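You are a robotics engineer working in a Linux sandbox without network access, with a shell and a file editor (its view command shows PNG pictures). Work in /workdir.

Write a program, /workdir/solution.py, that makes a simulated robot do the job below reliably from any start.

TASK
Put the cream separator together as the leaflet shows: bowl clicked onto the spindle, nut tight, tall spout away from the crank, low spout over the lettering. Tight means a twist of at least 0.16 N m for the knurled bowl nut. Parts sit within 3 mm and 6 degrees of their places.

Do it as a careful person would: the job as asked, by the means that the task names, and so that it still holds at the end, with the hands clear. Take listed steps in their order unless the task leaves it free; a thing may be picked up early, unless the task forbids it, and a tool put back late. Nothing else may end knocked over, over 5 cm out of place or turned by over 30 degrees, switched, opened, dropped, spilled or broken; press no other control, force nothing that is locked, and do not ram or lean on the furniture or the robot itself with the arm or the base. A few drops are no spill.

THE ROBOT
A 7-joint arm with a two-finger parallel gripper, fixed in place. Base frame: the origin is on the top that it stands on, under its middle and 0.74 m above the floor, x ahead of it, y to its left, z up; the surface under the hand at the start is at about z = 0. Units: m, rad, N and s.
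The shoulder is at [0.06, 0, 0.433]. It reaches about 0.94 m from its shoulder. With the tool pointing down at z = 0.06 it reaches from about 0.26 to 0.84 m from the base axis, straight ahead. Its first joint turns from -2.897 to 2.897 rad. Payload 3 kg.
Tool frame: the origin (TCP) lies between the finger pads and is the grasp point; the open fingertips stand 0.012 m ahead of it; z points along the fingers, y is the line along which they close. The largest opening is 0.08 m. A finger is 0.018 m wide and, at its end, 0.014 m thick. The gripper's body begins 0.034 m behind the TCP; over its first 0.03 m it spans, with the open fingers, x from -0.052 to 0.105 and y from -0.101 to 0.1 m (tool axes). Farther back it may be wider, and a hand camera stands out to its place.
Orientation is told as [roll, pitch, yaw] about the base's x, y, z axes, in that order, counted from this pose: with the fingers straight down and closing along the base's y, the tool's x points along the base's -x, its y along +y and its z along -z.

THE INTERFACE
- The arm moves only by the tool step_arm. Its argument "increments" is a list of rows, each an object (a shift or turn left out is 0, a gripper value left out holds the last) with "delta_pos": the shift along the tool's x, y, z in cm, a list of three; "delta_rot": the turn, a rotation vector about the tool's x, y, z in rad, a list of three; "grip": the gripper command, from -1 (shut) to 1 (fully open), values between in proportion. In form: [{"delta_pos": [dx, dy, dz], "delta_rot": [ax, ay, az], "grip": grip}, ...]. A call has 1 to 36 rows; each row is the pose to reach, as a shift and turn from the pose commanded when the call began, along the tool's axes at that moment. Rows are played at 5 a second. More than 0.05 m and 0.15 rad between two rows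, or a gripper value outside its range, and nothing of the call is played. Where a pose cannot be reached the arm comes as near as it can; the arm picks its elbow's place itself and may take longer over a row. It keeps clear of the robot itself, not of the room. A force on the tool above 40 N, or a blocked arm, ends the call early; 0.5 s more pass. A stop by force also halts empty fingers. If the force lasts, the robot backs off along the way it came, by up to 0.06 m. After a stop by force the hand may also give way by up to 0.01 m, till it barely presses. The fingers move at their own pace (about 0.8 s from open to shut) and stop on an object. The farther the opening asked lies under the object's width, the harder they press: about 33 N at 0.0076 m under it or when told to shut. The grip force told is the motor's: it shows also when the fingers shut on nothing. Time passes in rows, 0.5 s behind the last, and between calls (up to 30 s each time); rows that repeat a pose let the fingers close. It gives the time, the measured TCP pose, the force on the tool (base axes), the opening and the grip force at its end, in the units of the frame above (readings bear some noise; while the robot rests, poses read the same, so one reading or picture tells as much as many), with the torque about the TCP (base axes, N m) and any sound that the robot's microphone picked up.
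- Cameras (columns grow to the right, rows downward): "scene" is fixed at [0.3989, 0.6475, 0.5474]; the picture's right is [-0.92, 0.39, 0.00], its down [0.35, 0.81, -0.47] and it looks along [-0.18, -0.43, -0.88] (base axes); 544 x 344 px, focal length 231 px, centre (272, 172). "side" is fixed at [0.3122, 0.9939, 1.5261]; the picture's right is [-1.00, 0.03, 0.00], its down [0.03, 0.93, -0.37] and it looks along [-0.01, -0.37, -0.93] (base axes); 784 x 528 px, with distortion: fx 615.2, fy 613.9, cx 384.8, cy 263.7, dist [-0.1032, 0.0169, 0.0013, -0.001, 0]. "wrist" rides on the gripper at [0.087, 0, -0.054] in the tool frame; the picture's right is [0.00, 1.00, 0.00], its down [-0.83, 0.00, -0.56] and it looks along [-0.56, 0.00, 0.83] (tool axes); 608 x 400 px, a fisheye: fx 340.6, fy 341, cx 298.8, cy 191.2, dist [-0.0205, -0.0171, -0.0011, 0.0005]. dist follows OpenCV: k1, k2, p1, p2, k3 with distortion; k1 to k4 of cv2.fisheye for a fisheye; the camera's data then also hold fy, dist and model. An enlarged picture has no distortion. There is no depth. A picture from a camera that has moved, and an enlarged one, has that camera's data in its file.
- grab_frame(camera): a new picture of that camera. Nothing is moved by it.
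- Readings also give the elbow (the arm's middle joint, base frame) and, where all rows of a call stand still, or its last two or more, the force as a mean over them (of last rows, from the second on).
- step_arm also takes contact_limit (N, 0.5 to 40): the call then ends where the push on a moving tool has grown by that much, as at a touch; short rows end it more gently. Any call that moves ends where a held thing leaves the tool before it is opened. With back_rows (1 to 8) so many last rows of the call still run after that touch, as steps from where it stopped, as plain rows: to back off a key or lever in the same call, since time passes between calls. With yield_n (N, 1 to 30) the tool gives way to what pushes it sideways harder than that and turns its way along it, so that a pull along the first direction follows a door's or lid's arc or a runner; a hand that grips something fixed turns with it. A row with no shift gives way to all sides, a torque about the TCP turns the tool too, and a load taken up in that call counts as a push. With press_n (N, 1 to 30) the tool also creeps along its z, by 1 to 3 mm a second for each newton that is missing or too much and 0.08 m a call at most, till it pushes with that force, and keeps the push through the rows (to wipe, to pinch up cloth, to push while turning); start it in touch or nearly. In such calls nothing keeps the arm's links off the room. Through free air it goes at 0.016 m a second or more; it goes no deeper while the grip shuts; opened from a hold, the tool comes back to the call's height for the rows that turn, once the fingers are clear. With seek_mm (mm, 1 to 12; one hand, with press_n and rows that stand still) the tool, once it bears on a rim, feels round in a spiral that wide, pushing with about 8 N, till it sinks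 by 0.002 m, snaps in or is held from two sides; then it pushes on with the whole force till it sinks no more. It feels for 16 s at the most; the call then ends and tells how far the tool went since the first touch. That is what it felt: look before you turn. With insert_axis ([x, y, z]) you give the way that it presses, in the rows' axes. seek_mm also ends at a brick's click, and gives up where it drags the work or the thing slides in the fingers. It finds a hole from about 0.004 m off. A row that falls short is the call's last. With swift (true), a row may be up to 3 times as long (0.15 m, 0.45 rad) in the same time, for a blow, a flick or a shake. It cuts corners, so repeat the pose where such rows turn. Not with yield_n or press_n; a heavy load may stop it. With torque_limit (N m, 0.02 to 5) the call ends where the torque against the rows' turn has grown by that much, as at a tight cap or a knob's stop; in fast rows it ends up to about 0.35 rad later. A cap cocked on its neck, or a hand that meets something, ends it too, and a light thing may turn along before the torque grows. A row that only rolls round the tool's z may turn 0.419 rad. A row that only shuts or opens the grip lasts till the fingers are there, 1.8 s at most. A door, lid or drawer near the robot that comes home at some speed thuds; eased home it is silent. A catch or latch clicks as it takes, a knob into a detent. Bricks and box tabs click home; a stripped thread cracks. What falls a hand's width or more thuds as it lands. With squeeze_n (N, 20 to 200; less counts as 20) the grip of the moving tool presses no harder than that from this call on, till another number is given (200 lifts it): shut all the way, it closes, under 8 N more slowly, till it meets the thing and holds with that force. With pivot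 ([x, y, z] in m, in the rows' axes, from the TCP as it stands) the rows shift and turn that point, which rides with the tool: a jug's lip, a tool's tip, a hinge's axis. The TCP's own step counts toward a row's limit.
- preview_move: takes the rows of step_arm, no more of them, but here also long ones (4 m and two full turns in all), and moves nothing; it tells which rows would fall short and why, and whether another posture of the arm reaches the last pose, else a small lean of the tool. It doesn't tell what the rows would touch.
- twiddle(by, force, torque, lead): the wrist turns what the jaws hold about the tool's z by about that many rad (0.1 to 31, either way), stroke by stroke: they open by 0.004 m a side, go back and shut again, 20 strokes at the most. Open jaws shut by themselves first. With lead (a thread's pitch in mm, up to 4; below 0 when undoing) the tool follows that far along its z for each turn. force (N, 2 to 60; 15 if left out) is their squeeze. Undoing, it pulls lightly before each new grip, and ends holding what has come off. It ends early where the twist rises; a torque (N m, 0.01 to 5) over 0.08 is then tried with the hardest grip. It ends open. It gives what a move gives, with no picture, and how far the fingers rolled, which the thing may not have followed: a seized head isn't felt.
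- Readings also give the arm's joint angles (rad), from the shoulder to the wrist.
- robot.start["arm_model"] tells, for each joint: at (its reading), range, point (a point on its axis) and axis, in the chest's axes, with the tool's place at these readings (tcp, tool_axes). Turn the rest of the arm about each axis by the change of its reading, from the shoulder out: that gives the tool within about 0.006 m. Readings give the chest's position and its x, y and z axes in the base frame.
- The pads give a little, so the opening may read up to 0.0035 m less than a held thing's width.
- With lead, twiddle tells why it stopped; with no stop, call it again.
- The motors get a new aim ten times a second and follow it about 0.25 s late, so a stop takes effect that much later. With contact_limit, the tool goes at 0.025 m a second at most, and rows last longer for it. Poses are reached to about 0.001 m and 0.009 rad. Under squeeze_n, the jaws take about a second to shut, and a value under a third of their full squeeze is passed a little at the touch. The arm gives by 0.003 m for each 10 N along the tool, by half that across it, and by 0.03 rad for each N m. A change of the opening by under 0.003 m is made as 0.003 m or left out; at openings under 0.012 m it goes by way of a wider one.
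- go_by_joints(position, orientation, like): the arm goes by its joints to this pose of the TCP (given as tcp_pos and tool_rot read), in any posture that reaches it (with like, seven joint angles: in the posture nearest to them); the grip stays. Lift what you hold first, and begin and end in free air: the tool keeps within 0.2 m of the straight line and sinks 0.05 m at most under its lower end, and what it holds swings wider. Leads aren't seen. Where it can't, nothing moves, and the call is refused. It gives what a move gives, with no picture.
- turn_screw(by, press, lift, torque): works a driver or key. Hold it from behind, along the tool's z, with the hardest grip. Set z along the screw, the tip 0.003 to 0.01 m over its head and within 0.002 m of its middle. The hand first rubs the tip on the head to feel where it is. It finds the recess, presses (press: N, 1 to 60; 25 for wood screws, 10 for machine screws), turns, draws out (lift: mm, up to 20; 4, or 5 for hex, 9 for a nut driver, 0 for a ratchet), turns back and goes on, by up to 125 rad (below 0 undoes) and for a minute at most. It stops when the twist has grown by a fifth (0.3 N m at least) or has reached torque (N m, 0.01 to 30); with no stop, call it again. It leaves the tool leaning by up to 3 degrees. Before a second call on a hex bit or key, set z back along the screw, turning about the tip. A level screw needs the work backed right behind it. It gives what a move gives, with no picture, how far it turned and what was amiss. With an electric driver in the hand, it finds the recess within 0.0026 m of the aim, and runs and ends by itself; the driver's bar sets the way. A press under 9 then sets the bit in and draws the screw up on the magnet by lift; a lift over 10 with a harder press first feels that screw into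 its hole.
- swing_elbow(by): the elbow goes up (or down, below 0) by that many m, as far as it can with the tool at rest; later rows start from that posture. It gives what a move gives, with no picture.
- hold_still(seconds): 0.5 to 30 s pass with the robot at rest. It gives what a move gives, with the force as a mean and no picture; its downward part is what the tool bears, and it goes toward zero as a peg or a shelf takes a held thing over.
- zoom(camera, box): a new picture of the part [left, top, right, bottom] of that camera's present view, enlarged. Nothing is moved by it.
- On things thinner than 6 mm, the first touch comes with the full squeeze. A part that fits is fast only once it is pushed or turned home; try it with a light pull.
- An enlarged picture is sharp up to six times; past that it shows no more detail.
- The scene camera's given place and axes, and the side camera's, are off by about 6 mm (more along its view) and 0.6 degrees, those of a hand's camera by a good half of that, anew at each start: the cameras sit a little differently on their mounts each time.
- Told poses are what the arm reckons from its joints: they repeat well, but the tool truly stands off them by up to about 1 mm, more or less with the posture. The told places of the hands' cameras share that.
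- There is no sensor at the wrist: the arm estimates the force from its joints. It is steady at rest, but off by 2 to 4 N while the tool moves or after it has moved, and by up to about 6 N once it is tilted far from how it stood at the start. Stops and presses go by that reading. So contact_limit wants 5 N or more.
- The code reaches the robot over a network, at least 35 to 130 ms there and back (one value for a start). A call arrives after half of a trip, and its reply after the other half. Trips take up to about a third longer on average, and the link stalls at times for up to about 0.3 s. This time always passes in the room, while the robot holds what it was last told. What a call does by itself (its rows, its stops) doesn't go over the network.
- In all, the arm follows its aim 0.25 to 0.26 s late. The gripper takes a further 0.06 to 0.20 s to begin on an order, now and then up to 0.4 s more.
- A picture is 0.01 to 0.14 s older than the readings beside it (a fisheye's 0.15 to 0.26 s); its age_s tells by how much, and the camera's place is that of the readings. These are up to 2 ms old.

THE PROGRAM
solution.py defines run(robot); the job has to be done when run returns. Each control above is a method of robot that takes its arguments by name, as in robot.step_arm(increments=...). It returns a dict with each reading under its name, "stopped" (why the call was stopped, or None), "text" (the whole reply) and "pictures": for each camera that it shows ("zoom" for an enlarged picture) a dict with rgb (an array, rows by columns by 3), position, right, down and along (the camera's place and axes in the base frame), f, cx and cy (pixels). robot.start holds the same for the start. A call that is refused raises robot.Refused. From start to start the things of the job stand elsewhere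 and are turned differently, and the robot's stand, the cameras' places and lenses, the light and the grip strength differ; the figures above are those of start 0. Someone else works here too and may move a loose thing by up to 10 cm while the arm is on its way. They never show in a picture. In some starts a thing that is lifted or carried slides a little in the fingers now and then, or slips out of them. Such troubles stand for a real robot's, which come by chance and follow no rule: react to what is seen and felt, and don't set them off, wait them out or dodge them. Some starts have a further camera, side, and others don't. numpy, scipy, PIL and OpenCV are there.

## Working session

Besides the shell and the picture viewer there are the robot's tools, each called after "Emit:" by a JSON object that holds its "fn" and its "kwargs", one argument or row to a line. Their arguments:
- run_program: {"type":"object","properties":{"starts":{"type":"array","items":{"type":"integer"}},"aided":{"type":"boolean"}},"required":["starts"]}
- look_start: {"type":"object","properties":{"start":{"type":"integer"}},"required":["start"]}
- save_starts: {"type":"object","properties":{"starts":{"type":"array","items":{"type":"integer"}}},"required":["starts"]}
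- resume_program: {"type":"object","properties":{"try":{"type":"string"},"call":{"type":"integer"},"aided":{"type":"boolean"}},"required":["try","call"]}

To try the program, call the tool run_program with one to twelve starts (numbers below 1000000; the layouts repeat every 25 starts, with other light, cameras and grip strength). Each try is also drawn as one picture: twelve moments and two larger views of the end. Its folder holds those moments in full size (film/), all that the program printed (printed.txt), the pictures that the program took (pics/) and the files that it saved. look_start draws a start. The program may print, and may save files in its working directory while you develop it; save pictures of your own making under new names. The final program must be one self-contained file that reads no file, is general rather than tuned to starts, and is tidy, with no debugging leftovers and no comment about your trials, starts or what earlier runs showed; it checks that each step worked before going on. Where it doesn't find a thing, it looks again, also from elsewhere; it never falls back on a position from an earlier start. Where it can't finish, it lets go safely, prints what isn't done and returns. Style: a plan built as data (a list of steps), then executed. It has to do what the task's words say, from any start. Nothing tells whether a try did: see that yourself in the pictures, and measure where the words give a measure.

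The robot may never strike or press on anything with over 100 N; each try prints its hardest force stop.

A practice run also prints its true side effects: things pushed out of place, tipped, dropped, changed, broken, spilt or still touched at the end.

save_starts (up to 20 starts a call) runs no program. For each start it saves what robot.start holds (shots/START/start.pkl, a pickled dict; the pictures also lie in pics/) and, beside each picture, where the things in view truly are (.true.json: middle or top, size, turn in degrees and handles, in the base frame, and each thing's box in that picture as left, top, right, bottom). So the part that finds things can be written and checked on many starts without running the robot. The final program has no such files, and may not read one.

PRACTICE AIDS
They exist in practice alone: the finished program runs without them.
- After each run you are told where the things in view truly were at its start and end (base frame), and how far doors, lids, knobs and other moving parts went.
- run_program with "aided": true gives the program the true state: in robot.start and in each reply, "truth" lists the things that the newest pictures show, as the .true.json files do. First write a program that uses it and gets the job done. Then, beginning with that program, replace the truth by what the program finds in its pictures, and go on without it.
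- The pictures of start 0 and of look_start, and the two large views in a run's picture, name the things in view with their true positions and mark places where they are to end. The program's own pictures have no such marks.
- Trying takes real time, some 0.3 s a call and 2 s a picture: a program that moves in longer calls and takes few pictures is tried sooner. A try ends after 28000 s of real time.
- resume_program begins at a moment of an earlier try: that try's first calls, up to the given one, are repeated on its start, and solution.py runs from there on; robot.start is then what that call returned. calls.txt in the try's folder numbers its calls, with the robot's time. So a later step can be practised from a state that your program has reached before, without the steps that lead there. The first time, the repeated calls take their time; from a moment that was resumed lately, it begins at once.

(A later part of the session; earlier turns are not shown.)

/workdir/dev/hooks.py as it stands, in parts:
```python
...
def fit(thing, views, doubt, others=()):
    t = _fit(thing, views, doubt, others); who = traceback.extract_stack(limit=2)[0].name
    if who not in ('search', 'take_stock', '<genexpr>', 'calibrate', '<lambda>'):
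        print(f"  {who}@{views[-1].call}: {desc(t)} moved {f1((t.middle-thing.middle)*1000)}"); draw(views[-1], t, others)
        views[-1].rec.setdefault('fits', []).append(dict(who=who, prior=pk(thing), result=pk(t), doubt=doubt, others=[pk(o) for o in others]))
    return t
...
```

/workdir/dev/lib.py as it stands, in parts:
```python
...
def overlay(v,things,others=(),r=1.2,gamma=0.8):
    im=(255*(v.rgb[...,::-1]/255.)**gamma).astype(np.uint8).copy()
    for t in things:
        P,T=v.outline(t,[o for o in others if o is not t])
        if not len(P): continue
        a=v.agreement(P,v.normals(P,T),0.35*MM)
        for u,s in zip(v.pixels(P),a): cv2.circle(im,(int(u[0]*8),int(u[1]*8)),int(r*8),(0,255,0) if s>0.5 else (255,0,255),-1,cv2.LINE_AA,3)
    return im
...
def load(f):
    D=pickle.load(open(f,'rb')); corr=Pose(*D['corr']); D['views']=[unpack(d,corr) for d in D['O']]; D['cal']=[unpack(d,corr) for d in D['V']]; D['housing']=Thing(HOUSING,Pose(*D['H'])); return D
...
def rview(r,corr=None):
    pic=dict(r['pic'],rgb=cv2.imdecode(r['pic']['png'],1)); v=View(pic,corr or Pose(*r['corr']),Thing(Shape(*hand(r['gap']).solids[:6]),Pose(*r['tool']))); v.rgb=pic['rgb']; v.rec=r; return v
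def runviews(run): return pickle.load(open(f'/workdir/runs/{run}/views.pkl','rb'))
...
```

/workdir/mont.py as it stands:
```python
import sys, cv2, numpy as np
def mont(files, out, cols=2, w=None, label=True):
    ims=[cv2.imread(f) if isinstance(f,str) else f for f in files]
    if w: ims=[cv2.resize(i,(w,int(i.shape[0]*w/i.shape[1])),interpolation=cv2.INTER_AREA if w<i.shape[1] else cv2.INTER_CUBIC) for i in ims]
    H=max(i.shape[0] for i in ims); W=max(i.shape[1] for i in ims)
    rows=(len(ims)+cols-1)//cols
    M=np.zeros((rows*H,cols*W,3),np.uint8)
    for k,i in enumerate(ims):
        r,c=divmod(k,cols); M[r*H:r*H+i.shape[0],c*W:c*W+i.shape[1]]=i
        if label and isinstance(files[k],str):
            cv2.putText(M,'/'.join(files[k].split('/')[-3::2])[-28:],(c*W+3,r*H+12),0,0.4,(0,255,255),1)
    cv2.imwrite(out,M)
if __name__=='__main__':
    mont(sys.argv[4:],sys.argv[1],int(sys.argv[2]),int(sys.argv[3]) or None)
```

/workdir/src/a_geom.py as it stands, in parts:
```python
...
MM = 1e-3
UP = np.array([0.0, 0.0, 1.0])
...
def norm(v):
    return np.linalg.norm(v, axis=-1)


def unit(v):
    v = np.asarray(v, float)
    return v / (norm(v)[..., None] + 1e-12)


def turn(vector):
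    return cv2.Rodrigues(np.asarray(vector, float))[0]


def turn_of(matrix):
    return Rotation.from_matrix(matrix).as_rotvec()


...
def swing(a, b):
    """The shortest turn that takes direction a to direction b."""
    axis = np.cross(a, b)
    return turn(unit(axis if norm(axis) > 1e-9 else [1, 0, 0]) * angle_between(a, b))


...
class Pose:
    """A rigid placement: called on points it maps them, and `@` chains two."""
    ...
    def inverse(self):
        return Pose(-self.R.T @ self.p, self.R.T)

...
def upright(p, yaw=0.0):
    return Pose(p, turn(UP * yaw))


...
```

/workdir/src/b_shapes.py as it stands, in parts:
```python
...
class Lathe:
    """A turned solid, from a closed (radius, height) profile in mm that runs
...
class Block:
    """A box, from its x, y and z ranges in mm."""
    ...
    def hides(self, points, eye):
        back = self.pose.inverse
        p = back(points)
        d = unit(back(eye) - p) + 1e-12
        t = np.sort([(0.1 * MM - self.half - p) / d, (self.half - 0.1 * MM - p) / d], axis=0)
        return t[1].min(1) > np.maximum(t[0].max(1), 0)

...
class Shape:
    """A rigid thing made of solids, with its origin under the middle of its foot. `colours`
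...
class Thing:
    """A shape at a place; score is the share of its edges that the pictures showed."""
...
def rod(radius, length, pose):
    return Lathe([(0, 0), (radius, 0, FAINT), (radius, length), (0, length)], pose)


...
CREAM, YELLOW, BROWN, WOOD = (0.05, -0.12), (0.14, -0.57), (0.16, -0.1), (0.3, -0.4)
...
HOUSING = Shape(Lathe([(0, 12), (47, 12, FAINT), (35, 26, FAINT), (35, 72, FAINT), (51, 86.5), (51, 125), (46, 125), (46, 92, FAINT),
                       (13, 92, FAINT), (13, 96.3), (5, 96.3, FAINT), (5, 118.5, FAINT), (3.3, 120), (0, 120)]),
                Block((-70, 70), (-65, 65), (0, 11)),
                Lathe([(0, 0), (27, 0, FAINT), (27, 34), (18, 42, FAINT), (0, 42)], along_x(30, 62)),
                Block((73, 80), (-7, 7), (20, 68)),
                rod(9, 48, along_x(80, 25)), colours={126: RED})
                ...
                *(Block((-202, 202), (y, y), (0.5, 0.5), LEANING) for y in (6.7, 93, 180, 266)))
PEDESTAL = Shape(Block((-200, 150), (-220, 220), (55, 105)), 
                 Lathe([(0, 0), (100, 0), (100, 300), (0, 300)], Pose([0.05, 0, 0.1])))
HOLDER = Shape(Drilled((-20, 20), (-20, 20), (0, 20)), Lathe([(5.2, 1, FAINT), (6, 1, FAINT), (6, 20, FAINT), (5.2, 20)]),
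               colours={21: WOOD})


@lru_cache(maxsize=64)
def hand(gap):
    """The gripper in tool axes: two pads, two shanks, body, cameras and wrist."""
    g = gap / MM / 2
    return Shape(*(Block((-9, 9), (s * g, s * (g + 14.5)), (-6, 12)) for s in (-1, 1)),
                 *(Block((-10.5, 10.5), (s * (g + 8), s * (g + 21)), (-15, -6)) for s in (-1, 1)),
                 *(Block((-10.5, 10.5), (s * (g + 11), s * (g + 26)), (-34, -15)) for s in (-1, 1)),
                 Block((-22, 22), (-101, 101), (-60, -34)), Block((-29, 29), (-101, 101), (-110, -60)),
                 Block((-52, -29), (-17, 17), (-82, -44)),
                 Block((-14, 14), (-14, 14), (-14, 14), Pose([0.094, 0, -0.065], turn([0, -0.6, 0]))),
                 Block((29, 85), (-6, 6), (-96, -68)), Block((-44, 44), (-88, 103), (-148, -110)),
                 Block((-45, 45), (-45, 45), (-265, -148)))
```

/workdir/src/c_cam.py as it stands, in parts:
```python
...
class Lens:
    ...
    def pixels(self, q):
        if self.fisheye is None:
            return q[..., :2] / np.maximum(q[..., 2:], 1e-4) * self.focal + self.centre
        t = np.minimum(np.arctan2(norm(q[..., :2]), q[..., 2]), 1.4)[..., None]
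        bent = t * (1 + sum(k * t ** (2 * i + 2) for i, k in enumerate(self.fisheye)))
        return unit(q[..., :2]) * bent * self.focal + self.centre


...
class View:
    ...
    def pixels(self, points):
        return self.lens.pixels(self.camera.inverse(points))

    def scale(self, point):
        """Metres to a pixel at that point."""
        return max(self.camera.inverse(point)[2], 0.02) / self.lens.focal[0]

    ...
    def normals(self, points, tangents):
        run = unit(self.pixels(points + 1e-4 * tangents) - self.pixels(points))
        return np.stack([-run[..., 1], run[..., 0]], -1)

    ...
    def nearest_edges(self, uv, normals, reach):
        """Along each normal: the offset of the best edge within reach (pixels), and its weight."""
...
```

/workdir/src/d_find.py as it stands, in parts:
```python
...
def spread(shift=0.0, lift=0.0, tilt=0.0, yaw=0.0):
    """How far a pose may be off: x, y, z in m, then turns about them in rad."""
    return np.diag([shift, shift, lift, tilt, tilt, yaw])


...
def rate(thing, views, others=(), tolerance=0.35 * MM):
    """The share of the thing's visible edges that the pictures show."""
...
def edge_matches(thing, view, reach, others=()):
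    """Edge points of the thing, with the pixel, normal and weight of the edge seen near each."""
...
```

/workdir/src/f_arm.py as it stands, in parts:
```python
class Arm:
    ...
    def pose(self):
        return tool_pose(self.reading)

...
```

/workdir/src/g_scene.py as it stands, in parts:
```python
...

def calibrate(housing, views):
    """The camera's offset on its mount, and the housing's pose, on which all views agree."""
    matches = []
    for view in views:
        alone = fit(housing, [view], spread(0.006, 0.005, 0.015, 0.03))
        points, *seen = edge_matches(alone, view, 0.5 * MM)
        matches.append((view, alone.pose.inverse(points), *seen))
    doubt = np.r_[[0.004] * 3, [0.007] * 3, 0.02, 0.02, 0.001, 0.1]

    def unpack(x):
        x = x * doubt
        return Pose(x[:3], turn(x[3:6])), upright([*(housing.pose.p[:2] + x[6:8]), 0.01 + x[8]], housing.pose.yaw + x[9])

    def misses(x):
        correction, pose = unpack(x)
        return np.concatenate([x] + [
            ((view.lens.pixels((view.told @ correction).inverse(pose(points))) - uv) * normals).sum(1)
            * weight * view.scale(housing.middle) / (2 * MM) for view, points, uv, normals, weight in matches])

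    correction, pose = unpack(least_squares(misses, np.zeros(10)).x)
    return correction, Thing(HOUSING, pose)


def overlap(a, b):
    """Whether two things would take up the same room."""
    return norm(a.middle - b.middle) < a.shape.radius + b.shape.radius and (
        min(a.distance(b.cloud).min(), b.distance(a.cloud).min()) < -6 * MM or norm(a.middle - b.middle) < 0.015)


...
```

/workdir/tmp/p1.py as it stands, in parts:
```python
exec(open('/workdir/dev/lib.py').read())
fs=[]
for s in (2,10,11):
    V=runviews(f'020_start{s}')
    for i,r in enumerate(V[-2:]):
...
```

View /workdir/tmp/m.png

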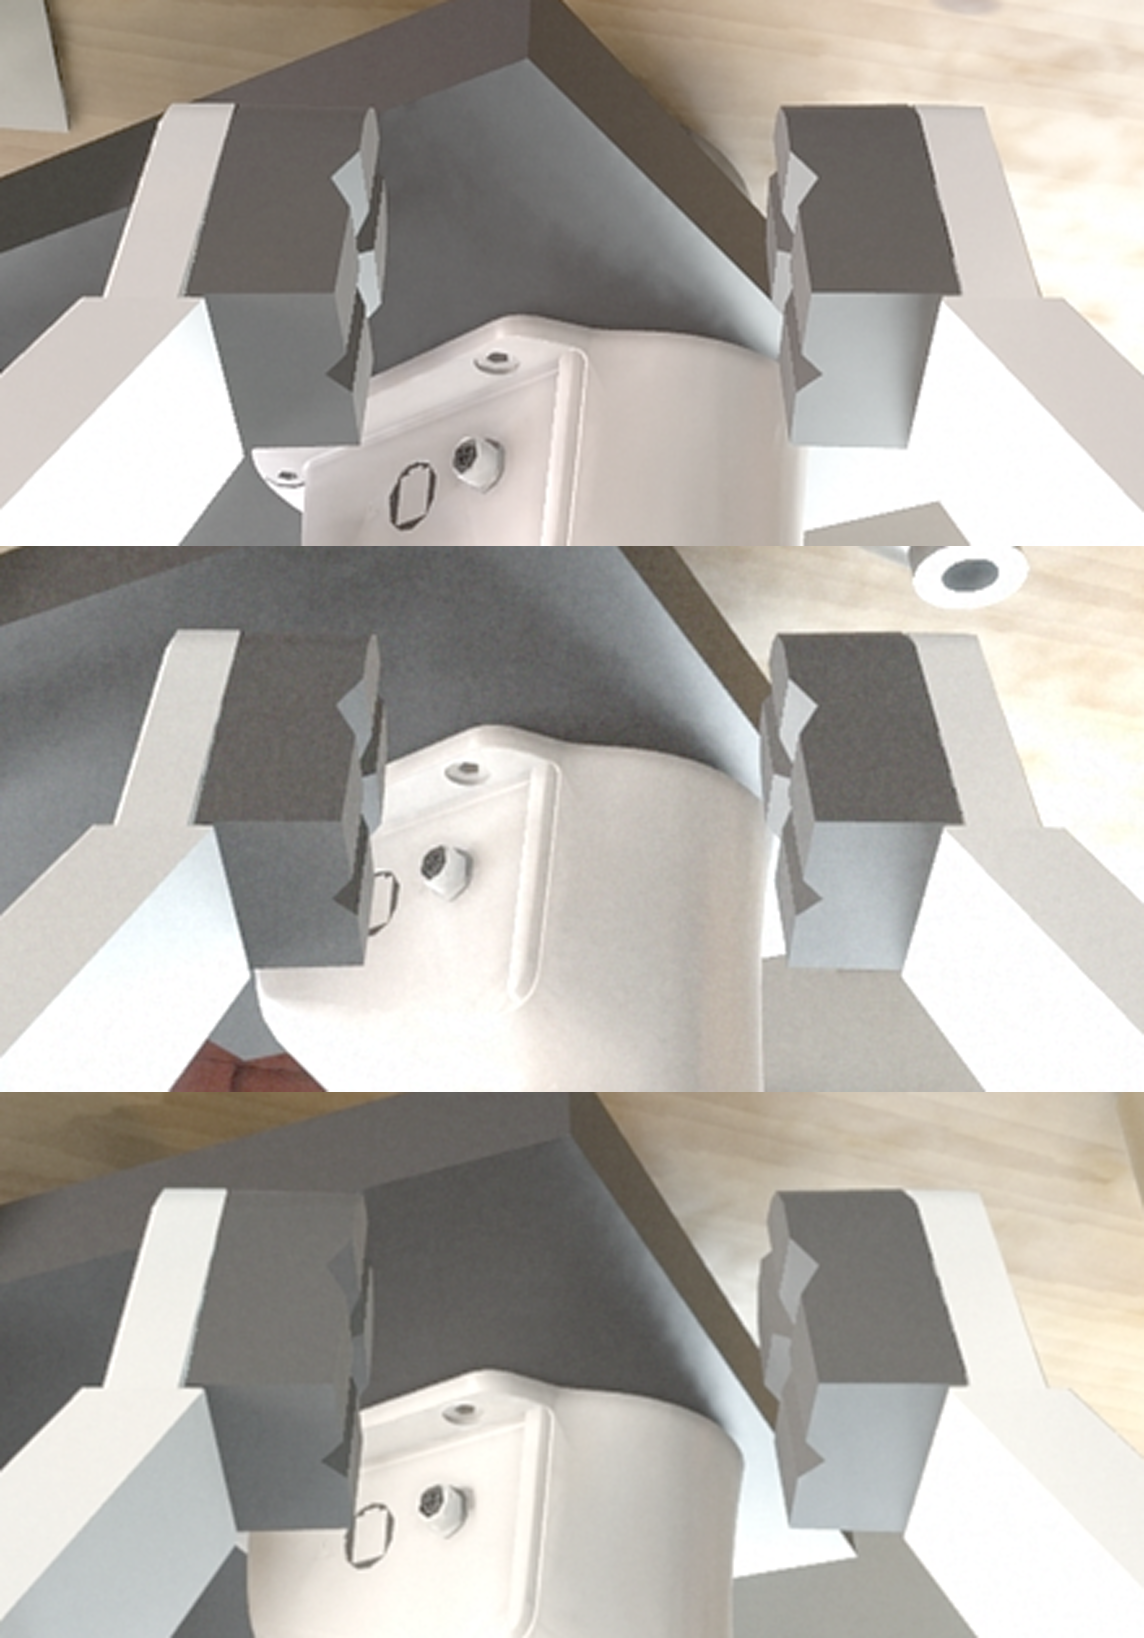

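```bash
cd /workdir && cat > tmp/p2.py <<'E'
exec(open('/workdir/dev/lib.py').read())
import os
def line(a,b):
    a,b=np.array(a,float),np.array(b,float)
    return Block((0,0),(0,0),(0,norm(b-a)),Pose(a*MM,swing(UP,b-a)))
def segs(q,gap):
    zt,zb,yt,yb,yk,a=q; g=gap/MM/2; out=[]
    for s in (-1,1):
        out+=[((a,s*(g+1),zt),(a,s*(g+12),zt)),((a,s*(g+1),zb),(a,s*(g+9),zb)),((-a,s*(g+.5),zb),(-a,s*(g+8.5),zb)),
              ((a,s*(g+yb),zb),(a,s*(g+yt),zt)),((a,s*(g+yk),zb),(-a,s*(g+yk),zb))]
    return out
def pts(q,gap,n=8):
    P,T=[],[]
    for a,b in segs(q,gap):
        P.append(np.linspace(a,b,n+2)[1:-1]*MM); T.append(np.tile(unit(np.subtract(b,a)),(n,1)))
    return np.concatenate(P),np.concatenate(T)
S=(2,10,11,12,13); D={}
for s in S:
    V=runviews(f'020_start{s}'); C=pickle.load(open(f'runs/020_start{s}/cal.pkl','rb'))
    H=Thing(HOUSING,Pose(*C[0])); corr=Pose(*C[1]); f=f'tmp/hm{s}.pkl'
    vs=[rview(r,Pose()) for r in V if r['call']>3 and r['call']<=17 and r['corr'][0][0]==0]
    if not os.path.exists(f):
        M=[]
        for v in vs:
            alone=fit(H,[v],spread(0.006,0.005,0.015,0.03)); p,*seen=edge_matches(alone,v,0.5*MM); M.append((alone.pose.inverse(p),*seen))
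        pickle.dump(M,open(f,'wb'))
    M=pickle.load(open(f,'rb'))
    D[s]=dict(H=H,corr=corr,hm=[(v,*m) for v,m in zip(vs,M)],pv=[(rview(r,corr),Pose(*r['tool']),r['gap']) for r in V[-2:]])
    print(s,len(vs))
q=np.array([10,-6,8.5,10.3,9.3,8.75])
doubt=np.r_[[0.004]*3,[0.007]*3,0.02,0.02,0.001,0.1]
X={s:np.r_[D[s]['corr'].p,turn_of(D[s]['corr'].R),0,0,D[s]['H'].pose.p[2]-0.01,0]/doubt for s in S}
def unp(s,x):
    x=x*doubt; H=D[s]['H']; return Pose(x[:3],turn(x[3:6])),upright([*(H.pose.p[:2]+x[6:8]),0.01+x[8]],H.pose.yaw+x[9])
for reach in (2.0,1.5,1.0,0.6,0.4,0.4):
    for s in S:
        D[s]['pm']=[]
        for v,T,gap in D[s]['pv']:
            v.camera=v.told@unp(s,X[s])[0]; P,Tn=pts(q,gap); P=T(P); Tn=Tn@T.R.T; uv=v.pixels(P); n=v.normals(P,Tn)
            off,w=v.nearest_edges(uv,n,max(2,reach*MM/v.scale(T.p))); D[s]['pm'].append((uv+n*off[:,None],n,w))
    def res(z,parts=False):
        qq=np.r_[z[:5],8.75]; out=[]; pp=[]
        for i,s in enumerate(S):
            x=z[5+10*i:15+10*i]; c,H=unp(s,x); out.append(x)
            for v,p,uv,n,w in D[s]['hm']: out.append(((v.lens.pixels((v.told@c).inverse(H(p)))-uv)*n).sum(1)*w*v.scale(H.p)/(2*MM))
            for (v,T,gap),(uv,n,w) in zip(D[s]['pv'],D[s]['pm']):
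                r=((v.lens.pixels((v.told@c).inverse(T(pts(qq,gap)[0])))-uv)*n).sum(1)*v.scale(T.p)/MM; pp.append((r,w)); out.append(r*w/0.3/(1+(r/reach*2)**2)**.25)
        return pp if parts else np.concatenate(out)
    z=least_squares(res,np.r_[q[:5],np.concatenate([X[s] for s in S])]).x; q=np.r_[z[:5],8.75]
    for i,s in enumerate(S): X[s]=z[5+10*i:15+10*i]
    print(reach,q)
for r,w in res(z,True): print(np.round(np.median(r.reshape(10,-1),1),2),np.round(w.reshape(10,-1).mean(1),1))
for s in S:
    c,H=unp(s,X[s]); print(s,'old',D[s]['corr'].p*1000,turn_of(D[s]['corr'].R)*1000,'new',c.p*1000,turn_of(c.R)*1000,'H',(H.p-D[s]['H'].pose.p)*1000,H.p[2]*1000)
E
time python3 tmp/p2.py
```

```text
2 7
10 7
11 7
12 7
13 7
2.0 [ 9.77  -5.575  9.585  9.663  8.429  8.75 ]
1.5 [ 9.728 -5.477  9.535  9.614  8.375  8.75 ]
1.0 [ 9.738 -5.468  9.542  9.626  8.384  8.75 ]
0.6 [ 9.771 -5.458  9.576  9.664  8.417  8.75 ]
0.4 [ 9.807 -5.44   9.636  9.71   8.477  8.75 ]
0.4 [ 9.819 -5.42   9.66   9.74   8.513  8.75 ]
[ 0.13 -0.15  0.37  0.13 -0.32  0.01  0.22 -0.16 -0.02  0.05] [0.8 0.6 0.5 0.9 0.7 0.9 0.6 0.8 0.9 0.9]
[-0.03  0.02  0.35 -0.13  0.08 -0.06  0.07 -0.21  0.07 -0.17] [0.5 0.7 0.2 0.8 0.9 0.8 0.7 0.4 0.9 0.8]
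[ 0.14 -0.02  0.4   0.24 -0.44  0.05  0.14 -0.37 -0.61  0.65] [0.8 0.6 0.3 0.8 0.7 0.8 0.8 0.3 0.3 0.2]
[ 0.01  0.05  0.34  0.04 -0.02 -0.02  0.02 -0.32 -0.08  0.04] [0.3 0.7 0.5 0.9 0.9 0.9 0.8 0.5 0.9 0.9]
[ 0.07 -0.16  0.07  0.06 -0.13  0.12  0.37  0.    0.05 -0.13] [0.7 0.4 0.4 0.9 0.9 0.7 0.6 0.9 0.9 0.9]
[ 0.24 -0.09  0.03  0.13 -0.01  0.06  0.21 -0.03  0.28 -0.33] [0.2 0.7 0.8 0.9 0.9 0.9 0.7 0.7 0.6 0.3]
[-0.33  0.18 -0.03  0.11 -0.01  0.05  0.17 -0.08 -0.2   0.22] [0.4 0.1 0.9 0.9 0.9 0.9 0.8 0.8 0.9 0.8]
[ 0.1  -0.26 -0.06 -0.19  0.35  0.04  0.12 -0.07  0.04 -0.17] [0.4 0.4 0.9 0.7 0.4 0.9 0.8 0.8 0.9 0.8]
[ 0.01 -0.07  0.04  0.   -0.05 -0.04  0.02 -0.17  0.12  0.08] [0.5 0.7 0.7 1.  0.9 0.8 0.7 0.5 0.9 0.9]
[-0.01 -0.09  0.09 -0.08  0.15 -0.04  0.06 -0.16  0.1  -0.1 ] [0.5 0.3 0.9 0.9 0.8 0.9 0.9 0.7 0.9 0.9]
2 old [ 4.671 -0.608 -4.239] [ 4.195  2.749 -4.338] new [ 5.129 -0.828 -3.753] [ 4.028  1.394 -4.149] H [ 0.013  0.004 -0.29 ] 9.971728947950037
10 old [ 0.257  1.743 -6.831] [ 0.347  4.122 -3.683] new [ 0.139  0.954 -6.209] [-1.735  4.004 -5.095] H [ 0.188 -0.163  0.057] 12.073243480819924
11 old [-1.126  0.553  0.753] [ 3.063 -3.892  0.947] new [-0.811  0.851 -0.157] [ 2.114 -4.602  1.046] H [ 0.257 -0.068  1.137] 9.814235495423647
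12 old [-1.647  0.379 -0.457] [-9.909  0.626 -1.667] new [-1.486  1.029 -0.477] [-8.744 -0.056  0.778] H [-0.007  0.097  0.314] 9.594590900403217
13 old [-3.93  -0.245 -2.631] [-8.495  3.058 -1.182] new [-3.473 -1.033 -2.697] [-11.378   1.917   0.834] H [0.088 0.137 0.155] 10.336103482824122
real	0m28.861s
user	0m35.292s
sys	0m1.303s
```

```bash
cd /workdir && sed -n '/^== 0 /,/^== 1 /p' runs/016_start4/printed.txt | cut -c1-210; sed -n '/^== 10 /,/^== 11 /p' runs/016_start4/printed.txt | cut -c1-330 | tail -13; sed -n '/^== 0 /,/^== 1 /p' runs/016_start5/printed.txt | grep -E "contact|heard" | cut -c1-210
```

```text
== 0 bowl bottom after call 36 real 148s
  grasp (0.2s): cost 2.7 lean 30 tool tilt 30
    #37 step1  t94.7 p[-458.6 -0.8 436.6] e[0.1 0.5 0.3]r4 F[-0.2 2.4 0.0] g36.0/0 
    #38 step18  t99.7 p[-205.0 -46.3 189.3] e[0.3 -0.2 0.6]r4 F[1.0 0.8 -2.8] g36.0/0 
    #39 step3  t100.9 p[-165.6 -39.4 170.4] e[0.2 0.2 -0.2]r3 F[-1.1 -0.5 -0.9] g36.0/0 
  inspect@40: BOWL [-165.5 -39.6 0.9] tilt 0.2 yaw 148 s0.84 err [-1.1 -0.7 -1.6] true tilt 0 moved [0.3 0.1 0.9]
    #41 step3  t102.5 p[-165.4 -39.9 114.4] e[0.3 -0.2 -0.4]r2 F[-0.3 2.7 -1.6] g36.0/0 
    #42 step1 {'contact_limit': 6} t103.9 p[-166.1 -39.5 93.2] e[-0.5 -0.6 0.2]r1 F[-0.9 1.9 -1.5] g36.0/0 
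    #43 step1  t105.1 p[-166.0 -39.5 93.1] e[-0.4 -0.5 0.1]r1 F[-0.2 1.9 -0.9] g15.8/41 
    #44 step3  t106.2 p[-165.8 -39.8 132.8] e[-0.1 -0.6 -0.2]r1 F[-0.8 1.8 -3.9] g15.8/42 
  in_hand@45: BOWL [-166.7 -40.6 41.1] tilt 0.3 yaw 147 s0.75 err [-1.3 -1.1 -1.4] true tilt 0 moved [0.1 -0.8 0.3]
    #46 step11  t109.6 p[0.5 1.1 236.9] e[-0.2 0.0 0.1]r4 F[-0.9 1.6 -3.8] g15.8/41 
  in_hand@47: BOWL [0.3 0.8 145.4] tilt 0.2 yaw 179 s0.77 err [-0.8 -1.6 -1.1] true tilt 0 moved [-0.2 0.0 0.2]
  line_up@47: HOUSING [-1.3 0.9 0.3] tilt 0.3 yaw 0 s0.86 moved [-1.3 -0.0 0.3]
  base [-1.0 0.2 0.0] 0.86
    #48 step1  t110.8 p[0.6 0.5 221.9] e[0.1 0.0 0.4]r4 F[0.2 1.0 -2.9] g15.8/41 
    #49 step1 {'contact_limit': 6} t113.0 p[0.1 0.8 190.0] e[0.0 0.0 0.0]r0 F[-0.7 0.1 -4.2] g15.8/41 stopped in row 1: touch
    #50 step1 {'contact_limit': 15} t114.1 p[0.1 0.9 190.0] e[0.0 0.0 0.0]r0 F[-0.3 0.7 -1.8] g15.8/41 stopped in row 1: touch
    #51 step1 {'contact_limit': 25} t115.3 p[0.3 1.6 188.6] e[0.0 0.0 0.0]r0 F[-2.9 4.3 -2.2] g15.8/41 heard: snap stopped in row 1: touch
    #52 step1  t116.7 p[0.3 1.6 188.7] e[0.0 0.0 0.1]r0 F[-0.2 1.8 -0.8] g21.8/0 
    #53 step3  t117.8 p[0.1 0.5 244.2] e[0.7 -0.9 0.6]r2 F[0.1 1.2 -2.2] g21.8/0 
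    #54 step1  t119.0 p[0.1 0.5 244.0] e[0.7 -0.9 0.4]r0 F[0.0 1.5 -2.1] g69.6/0 
  seat BOWL [-0.2 0.6 97.0] tilt 0.2 yaw 180 s0.81 err [-0.1 -0.8 -1.5] true tilt 0 off [0.2 -0.6 0.5]
== 1 distributor after call 55 real 238s
  in_hand@249: NUT [0.5 1.1 243.4] tilt 0.4 yaw -60 s0.75 moved [0.6 -0.1 0.2]
  line_up@249: BOWL [0.0 0.9 97.6] tilt 0.2 yaw -180 s0.26 err [-0.0 -0.4 -0.9] true tilt 0 moved [0.1 0.4 0.6]
  base [0.2 0.3 0.0] 0.26
    #250 step1  t445.1 p[0.1 2.8 243.5] e[-0.2 0.4 -0.6]r4 F[1.3 1.5 1.7] g30.7/41 
    #251 step1 {'contact_limit': 6} t446.2 p[-0.8 1.8 240.1] e[0.0 0.0 0.0]r0 F[0.5 2.5 -0.4] g30.7/41 stopped in row 1: the force on the tool passed its limit at 40 N (the readings are from after the stop)
    #252 twid0 {'by': 25, 'force': 20, 'torque': 0.25, 'lead': 2} t511.6 p[-0.0 1.5 233.1] e[0.0 0.0 0.0]r0 F[0.7 3.0 1.1] g47.9/0 fingers rolled: 17.977 strokes: 7
    #253 twid0 {'by': 25, 'force': 20, 'torque': 0.25, 'lead': 2} t576.3 p[0.3 1.3 227.7] e[0.0 0.0 0.0]r0 F[0.1 0.9 1.6] g47.9/0 fingers rolled: 15.708 strokes: 6
    #254 twid0 {'by': 25, 'force': 20, 'torque': 0.25, 'lead': 2} t623.5 p[0.1 1.5 224.5] e[0.0 0.0 0.0]r0 F[0.6 1.3 -0.5] g47.2/0 fingers rolled: 7.069 strokes: 5 stopped: the twist at the wrist rose to the torque asked for
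    #255 step1  t624.4 p[0.1 1.5 224.5] e[0.0 0.0 0.0]r2 F[0.8 1.3 -0.5] g37.0/0 
    #256 step3  t625.7 p[0.1 1.6 279.8] e[-0.1 0.1 0.3]r1 F[0.0 1.3 -0.5] g37.0/0 
    #257 step1  t626.9 p[0.2 1.7 279.6] e[-0.1 0.2 0.1]r2 F[-0.2 1.4 -0.5] g70.0/0 
  seat NUT [0.1 0.9 210.9] tilt 1.1 yaw -20 s0.78 off [0.2 -0.0 0.7]
== 11 tall spout after call 258 real 1796s
    #36 step1 {'contact_limit': 6} t89.1 p[-165.2 -39.0 92.3] e[-0.2 0.1 -0.3]r5 F[-1.2 -0.1 -1.5] g35.8/0 
    #43 step1 {'contact_limit': 6} t97.9 p[-0.4 0.1 189.4] e[0.0 0.0 0.0]r0 F[-1.1 -1.1 -2.5] g16.0/36 stopped in row 1: touch
    #44 step1 {'contact_limit': 15} t99.1 p[-0.9 0.0 188.1] e[0.0 0.0 0.0]r0 F[0.1 -3.3 -5.1] g16.0/36 heard: snap stopped in row 1: touch
```

```bash
cd /workdir && python3 - <<'E'
import pickle,numpy as np,json
np.set_printoptions(precision=3,suppress=True,linewidth=170)
S=pickle.load(open('shots/0/start.pkl','rb')); m=S['arm_model']
for k in m: print(k,np.array(m[k]))
for s in range(20):
    T=json.load(open(f'shots/{s}/pics/000_scene.true.json'))
    T=T if isinstance(T,list) else T.get('things',T)
    if s==0: print([t['name'] for t in T]); print([t for t in T if 'stand' in t['name'] or 'housing' in t['name'] or 'separator' in t['name']])
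D=pickle.load(open('data/s2.pkl','rb')); print(type(D), list(D)[:6] if isinstance(D,dict) else D[:2])
E
```

```text
at [ 1.285  0.017  0.009  2.451 -0.     0.674  1.295]
range [[-2.862  2.862]
 [-1.728  1.728]
 [-2.862  2.862]
 [ 0.105  3.037]
 [-2.862  2.862]
 [-0.576  3.124]
 [-3.648  2.077]]
point [[ 0.06   0.     0.   ]
 [ 0.06   0.     0.   ]
 [ 0.062  0.005  0.316]
 [ 0.084  0.085  0.315]
 [ 0.167  0.377  0.066]
 [ 0.167  0.377  0.066]
 [ 0.191  0.462 -0.041]]
axis [[ 0.     0.     1.   ]
 [-0.96   0.281  0.   ]
 [ 0.005  0.017  1.   ]
 [-0.962  0.272  0.   ]
 [ 0.17   0.6   -0.782]
 [-0.962  0.272  0.   ]
 [-0.    -0.001 -1.   ]]
slides [False False False False False False False]
tcp [ 0.191  0.462 -0.141]
tool_axes [[-1.    -0.     0.   ]
 [-0.     1.    -0.001]
 [-0.    -0.001 -1.   ]]
['copper distributor', 'skimming disc', 'skimming disc', 'skimming disc', 'skimming disc', 'skimming disc', 'skimming disc', 'brass top disc', 'bowl hood', 'tall milk spout', 'low cream spout', 'float chamber', 'copper float', 'milk tank', 'tank stopper', 'bowl bottom']
[]
<class 'dict'> ['truth', 'start', 'O', 'V', 'first', 'corr']
```

```bash
cd /workdir && cp -r src tmp/src_v016 && python3 - <<'E'
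import re
def sub(f,a,b,n=1):
    s=open(f).read(); assert s.count(a)>=1,(f,a); open(f,'w').write(s.replace(a,b) if n==0 else s.replace(a,b,n))
sub('src/b_shapes.py','''        t = np.sort([(0.1 * MM - self.half - p) / d, (self.half - 0.1 * MM - p) / d], axis=0)
''','''        core = np.maximum(self.half - 0.1 * MM, 0)
        t = np.sort([(-core - p) / d, (core - p) / d], axis=0)
''')
sub('src/b_shapes.py','''PEDESTAL = Shape(Block((-200, 150), (-220, 220), (55, 105)), 
                 Lathe([(0, 0), (100, 0), (100, 300), (0, 300)], Pose([0.05, 0, 0.1])))
''','')
sub('src/b_shapes.py','''               colours={21: WOOD})

''','''               colours={21: WOOD})

# The robot: its stand; the forearm, from the wrist along z; the room that the wrist may take up
# in any posture, in tool axes; and the faces of the open pads that the hand's camera sees.
PEDESTAL = Shape(Block((-200, 150), (-220, 220), (55, 105)), rod(100, 300, Pose([0.05, 0, 0.1])))
FOREARM = Shape(rod(52, 194, Pose([0, -0.062, 0], turn([-math.pi / 2, 0, 0]))), Block((-52, 52), (55, 132), (0, 190)),
                rod(62, 280, Pose(UP * 0.12)))
WRIST = Shape(rod(192, 115, Pose(UP * -0.265)))
PADS = Shape(*(Block((8.75, 8.75), (s * 40, s * 49.7), (-5.4, 9.8)) for s in (-1, 1)),
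             *(Block((-8.75, 8.75), (s * 40, s * 48.5), (-5.4, -5.4)) for s in (-1, 1)))

''')
sub('src/b_shapes.py','Block((-45, 45), (-45, 45), (-265, -148))','Block((-45, 45), (-45, 45), (-295, -148))')
s=open('src/g_scene.py').read()
a=s.index('def calibrate'); b=s.index('def overlap')
s=s[:a]+'''def calibrate(housing, views, pad_views):
    """The camera's offset on its mount, and the housing's pose, on which all views agree."""
    doubt = np.r_[[0.004] * 3, [0.007] * 3, 0.02, 0.02, 0.001, 0.1]

    def matched(thing, view, off, error):
        alone = fit(thing, [view], off)
        points, uv, normals, weight = edge_matches(alone, view, 0.5 * MM)
        return view, thing, alone.pose.inverse(points), uv, normals * weight[:, None] * view.scale(thing.middle) / error

    def unpack(x):
        x = x * doubt
        return Pose(x[:3], turn(x[3:6])), upright([*(housing.pose.p[:2] + x[6:8]), 0.01 + x[8]], housing.pose.yaw + x[9])

    def misses(x):
        correction, pose = unpack(x)
        rows = [x]
        for view, thing, points, uv, normals in matches:
            points = (pose if thing is housing else thing.pose)(points)
            rows.append(((view.lens.pixels((view.told @ correction).inverse(points)) - uv) * normals).sum(1))
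        return np.concatenate(rows)

    matches = [matched(housing, view, spread(0.006, 0.005, 0.015, 0.03), 2 * MM) for view in views]
    rough = least_squares(misses, np.zeros(10)).x
    for view in pad_views:
        view.camera, view.gripper = view.told @ unpack(rough)[0], Thing(PADS, view.gripper.pose)
        matches.append(matched(view.gripper, view, spread(0.001, 0.001, 0.003, 0.003), 0.6 * MM))
    correction, pose = unpack(least_squares(misses, rough).x)
    return correction, Thing(HOUSING, pose)


'''+s[b:]
open('src/g_scene.py','w').write(s)
E
cat > tmp/p3.py <<'E'
exec(open('/workdir/dev/lib.py').read())
fs=[]
for s in (2,10,11,12,13):
    V=runviews(f'020_start{s}'); C=pickle.load(open(f'runs/020_start{s}/cal.pkl','rb')); H=Thing(HOUSING,Pose(*C[0]))
    vs=[rview(r,Pose()) for r in V if r['call']>3 and r['call']<=17 and r['corr'][0][0]==0]
    pv=[rview(V[-2],Pose())]
    c,h=calibrate(H,vs,pv); v=pv[0]; v.camera=v.told@c
    print(s,c.p*1000,turn_of(c.R)*1000,h.pose.p[2]*1000,rate(v.gripper,[v]), (fit(v.gripper,[v],spread(.001,.001,.003,.003)).pose.p-v.gripper.pose.p)*1000)
    im=overlay(v,[v.gripper],r=0.8,gamma=.6); u=v.pixels(v.gripper.pose.p).astype(int); im=im[u[1]-60:u[1]+70,u[0]-200:u[0]+200]; fs.append(cv2.resize(im,None,fx=2.4,fy=2.4))
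cv2.imwrite('tmp/m.png',np.vstack(fs))
E
python3 tmp/p3.py
```

```text
2 [ 5.188 -0.637 -3.468] [ 4.772  1.217 -3.779] 9.835938487586622 0.7043764391830722 [0.009 0.047 0.079]
10 [-0.115  1.254 -5.589] [-0.658  4.632 -5.276] 11.810952499649115 0.6809904637703128 [0.157 0.265 0.197]
11 [-0.921  0.851 -0.086] [ 2.114 -4.274  1.005] 9.7820260701046 0.6494525899251884 [-0.073  0.193 -0.022]
12 [-1.563  1.014 -0.313] [-8.737  0.167  0.771] 9.518776923055825 0.6392363210413234 [ 0.155  0.229 -0.03 ]
13 [-3.469 -0.939 -2.655] [-11.128   1.877   0.947] 10.336107705245267 0.7421235854959708 [ 0.003 -0.116  0.055]
```

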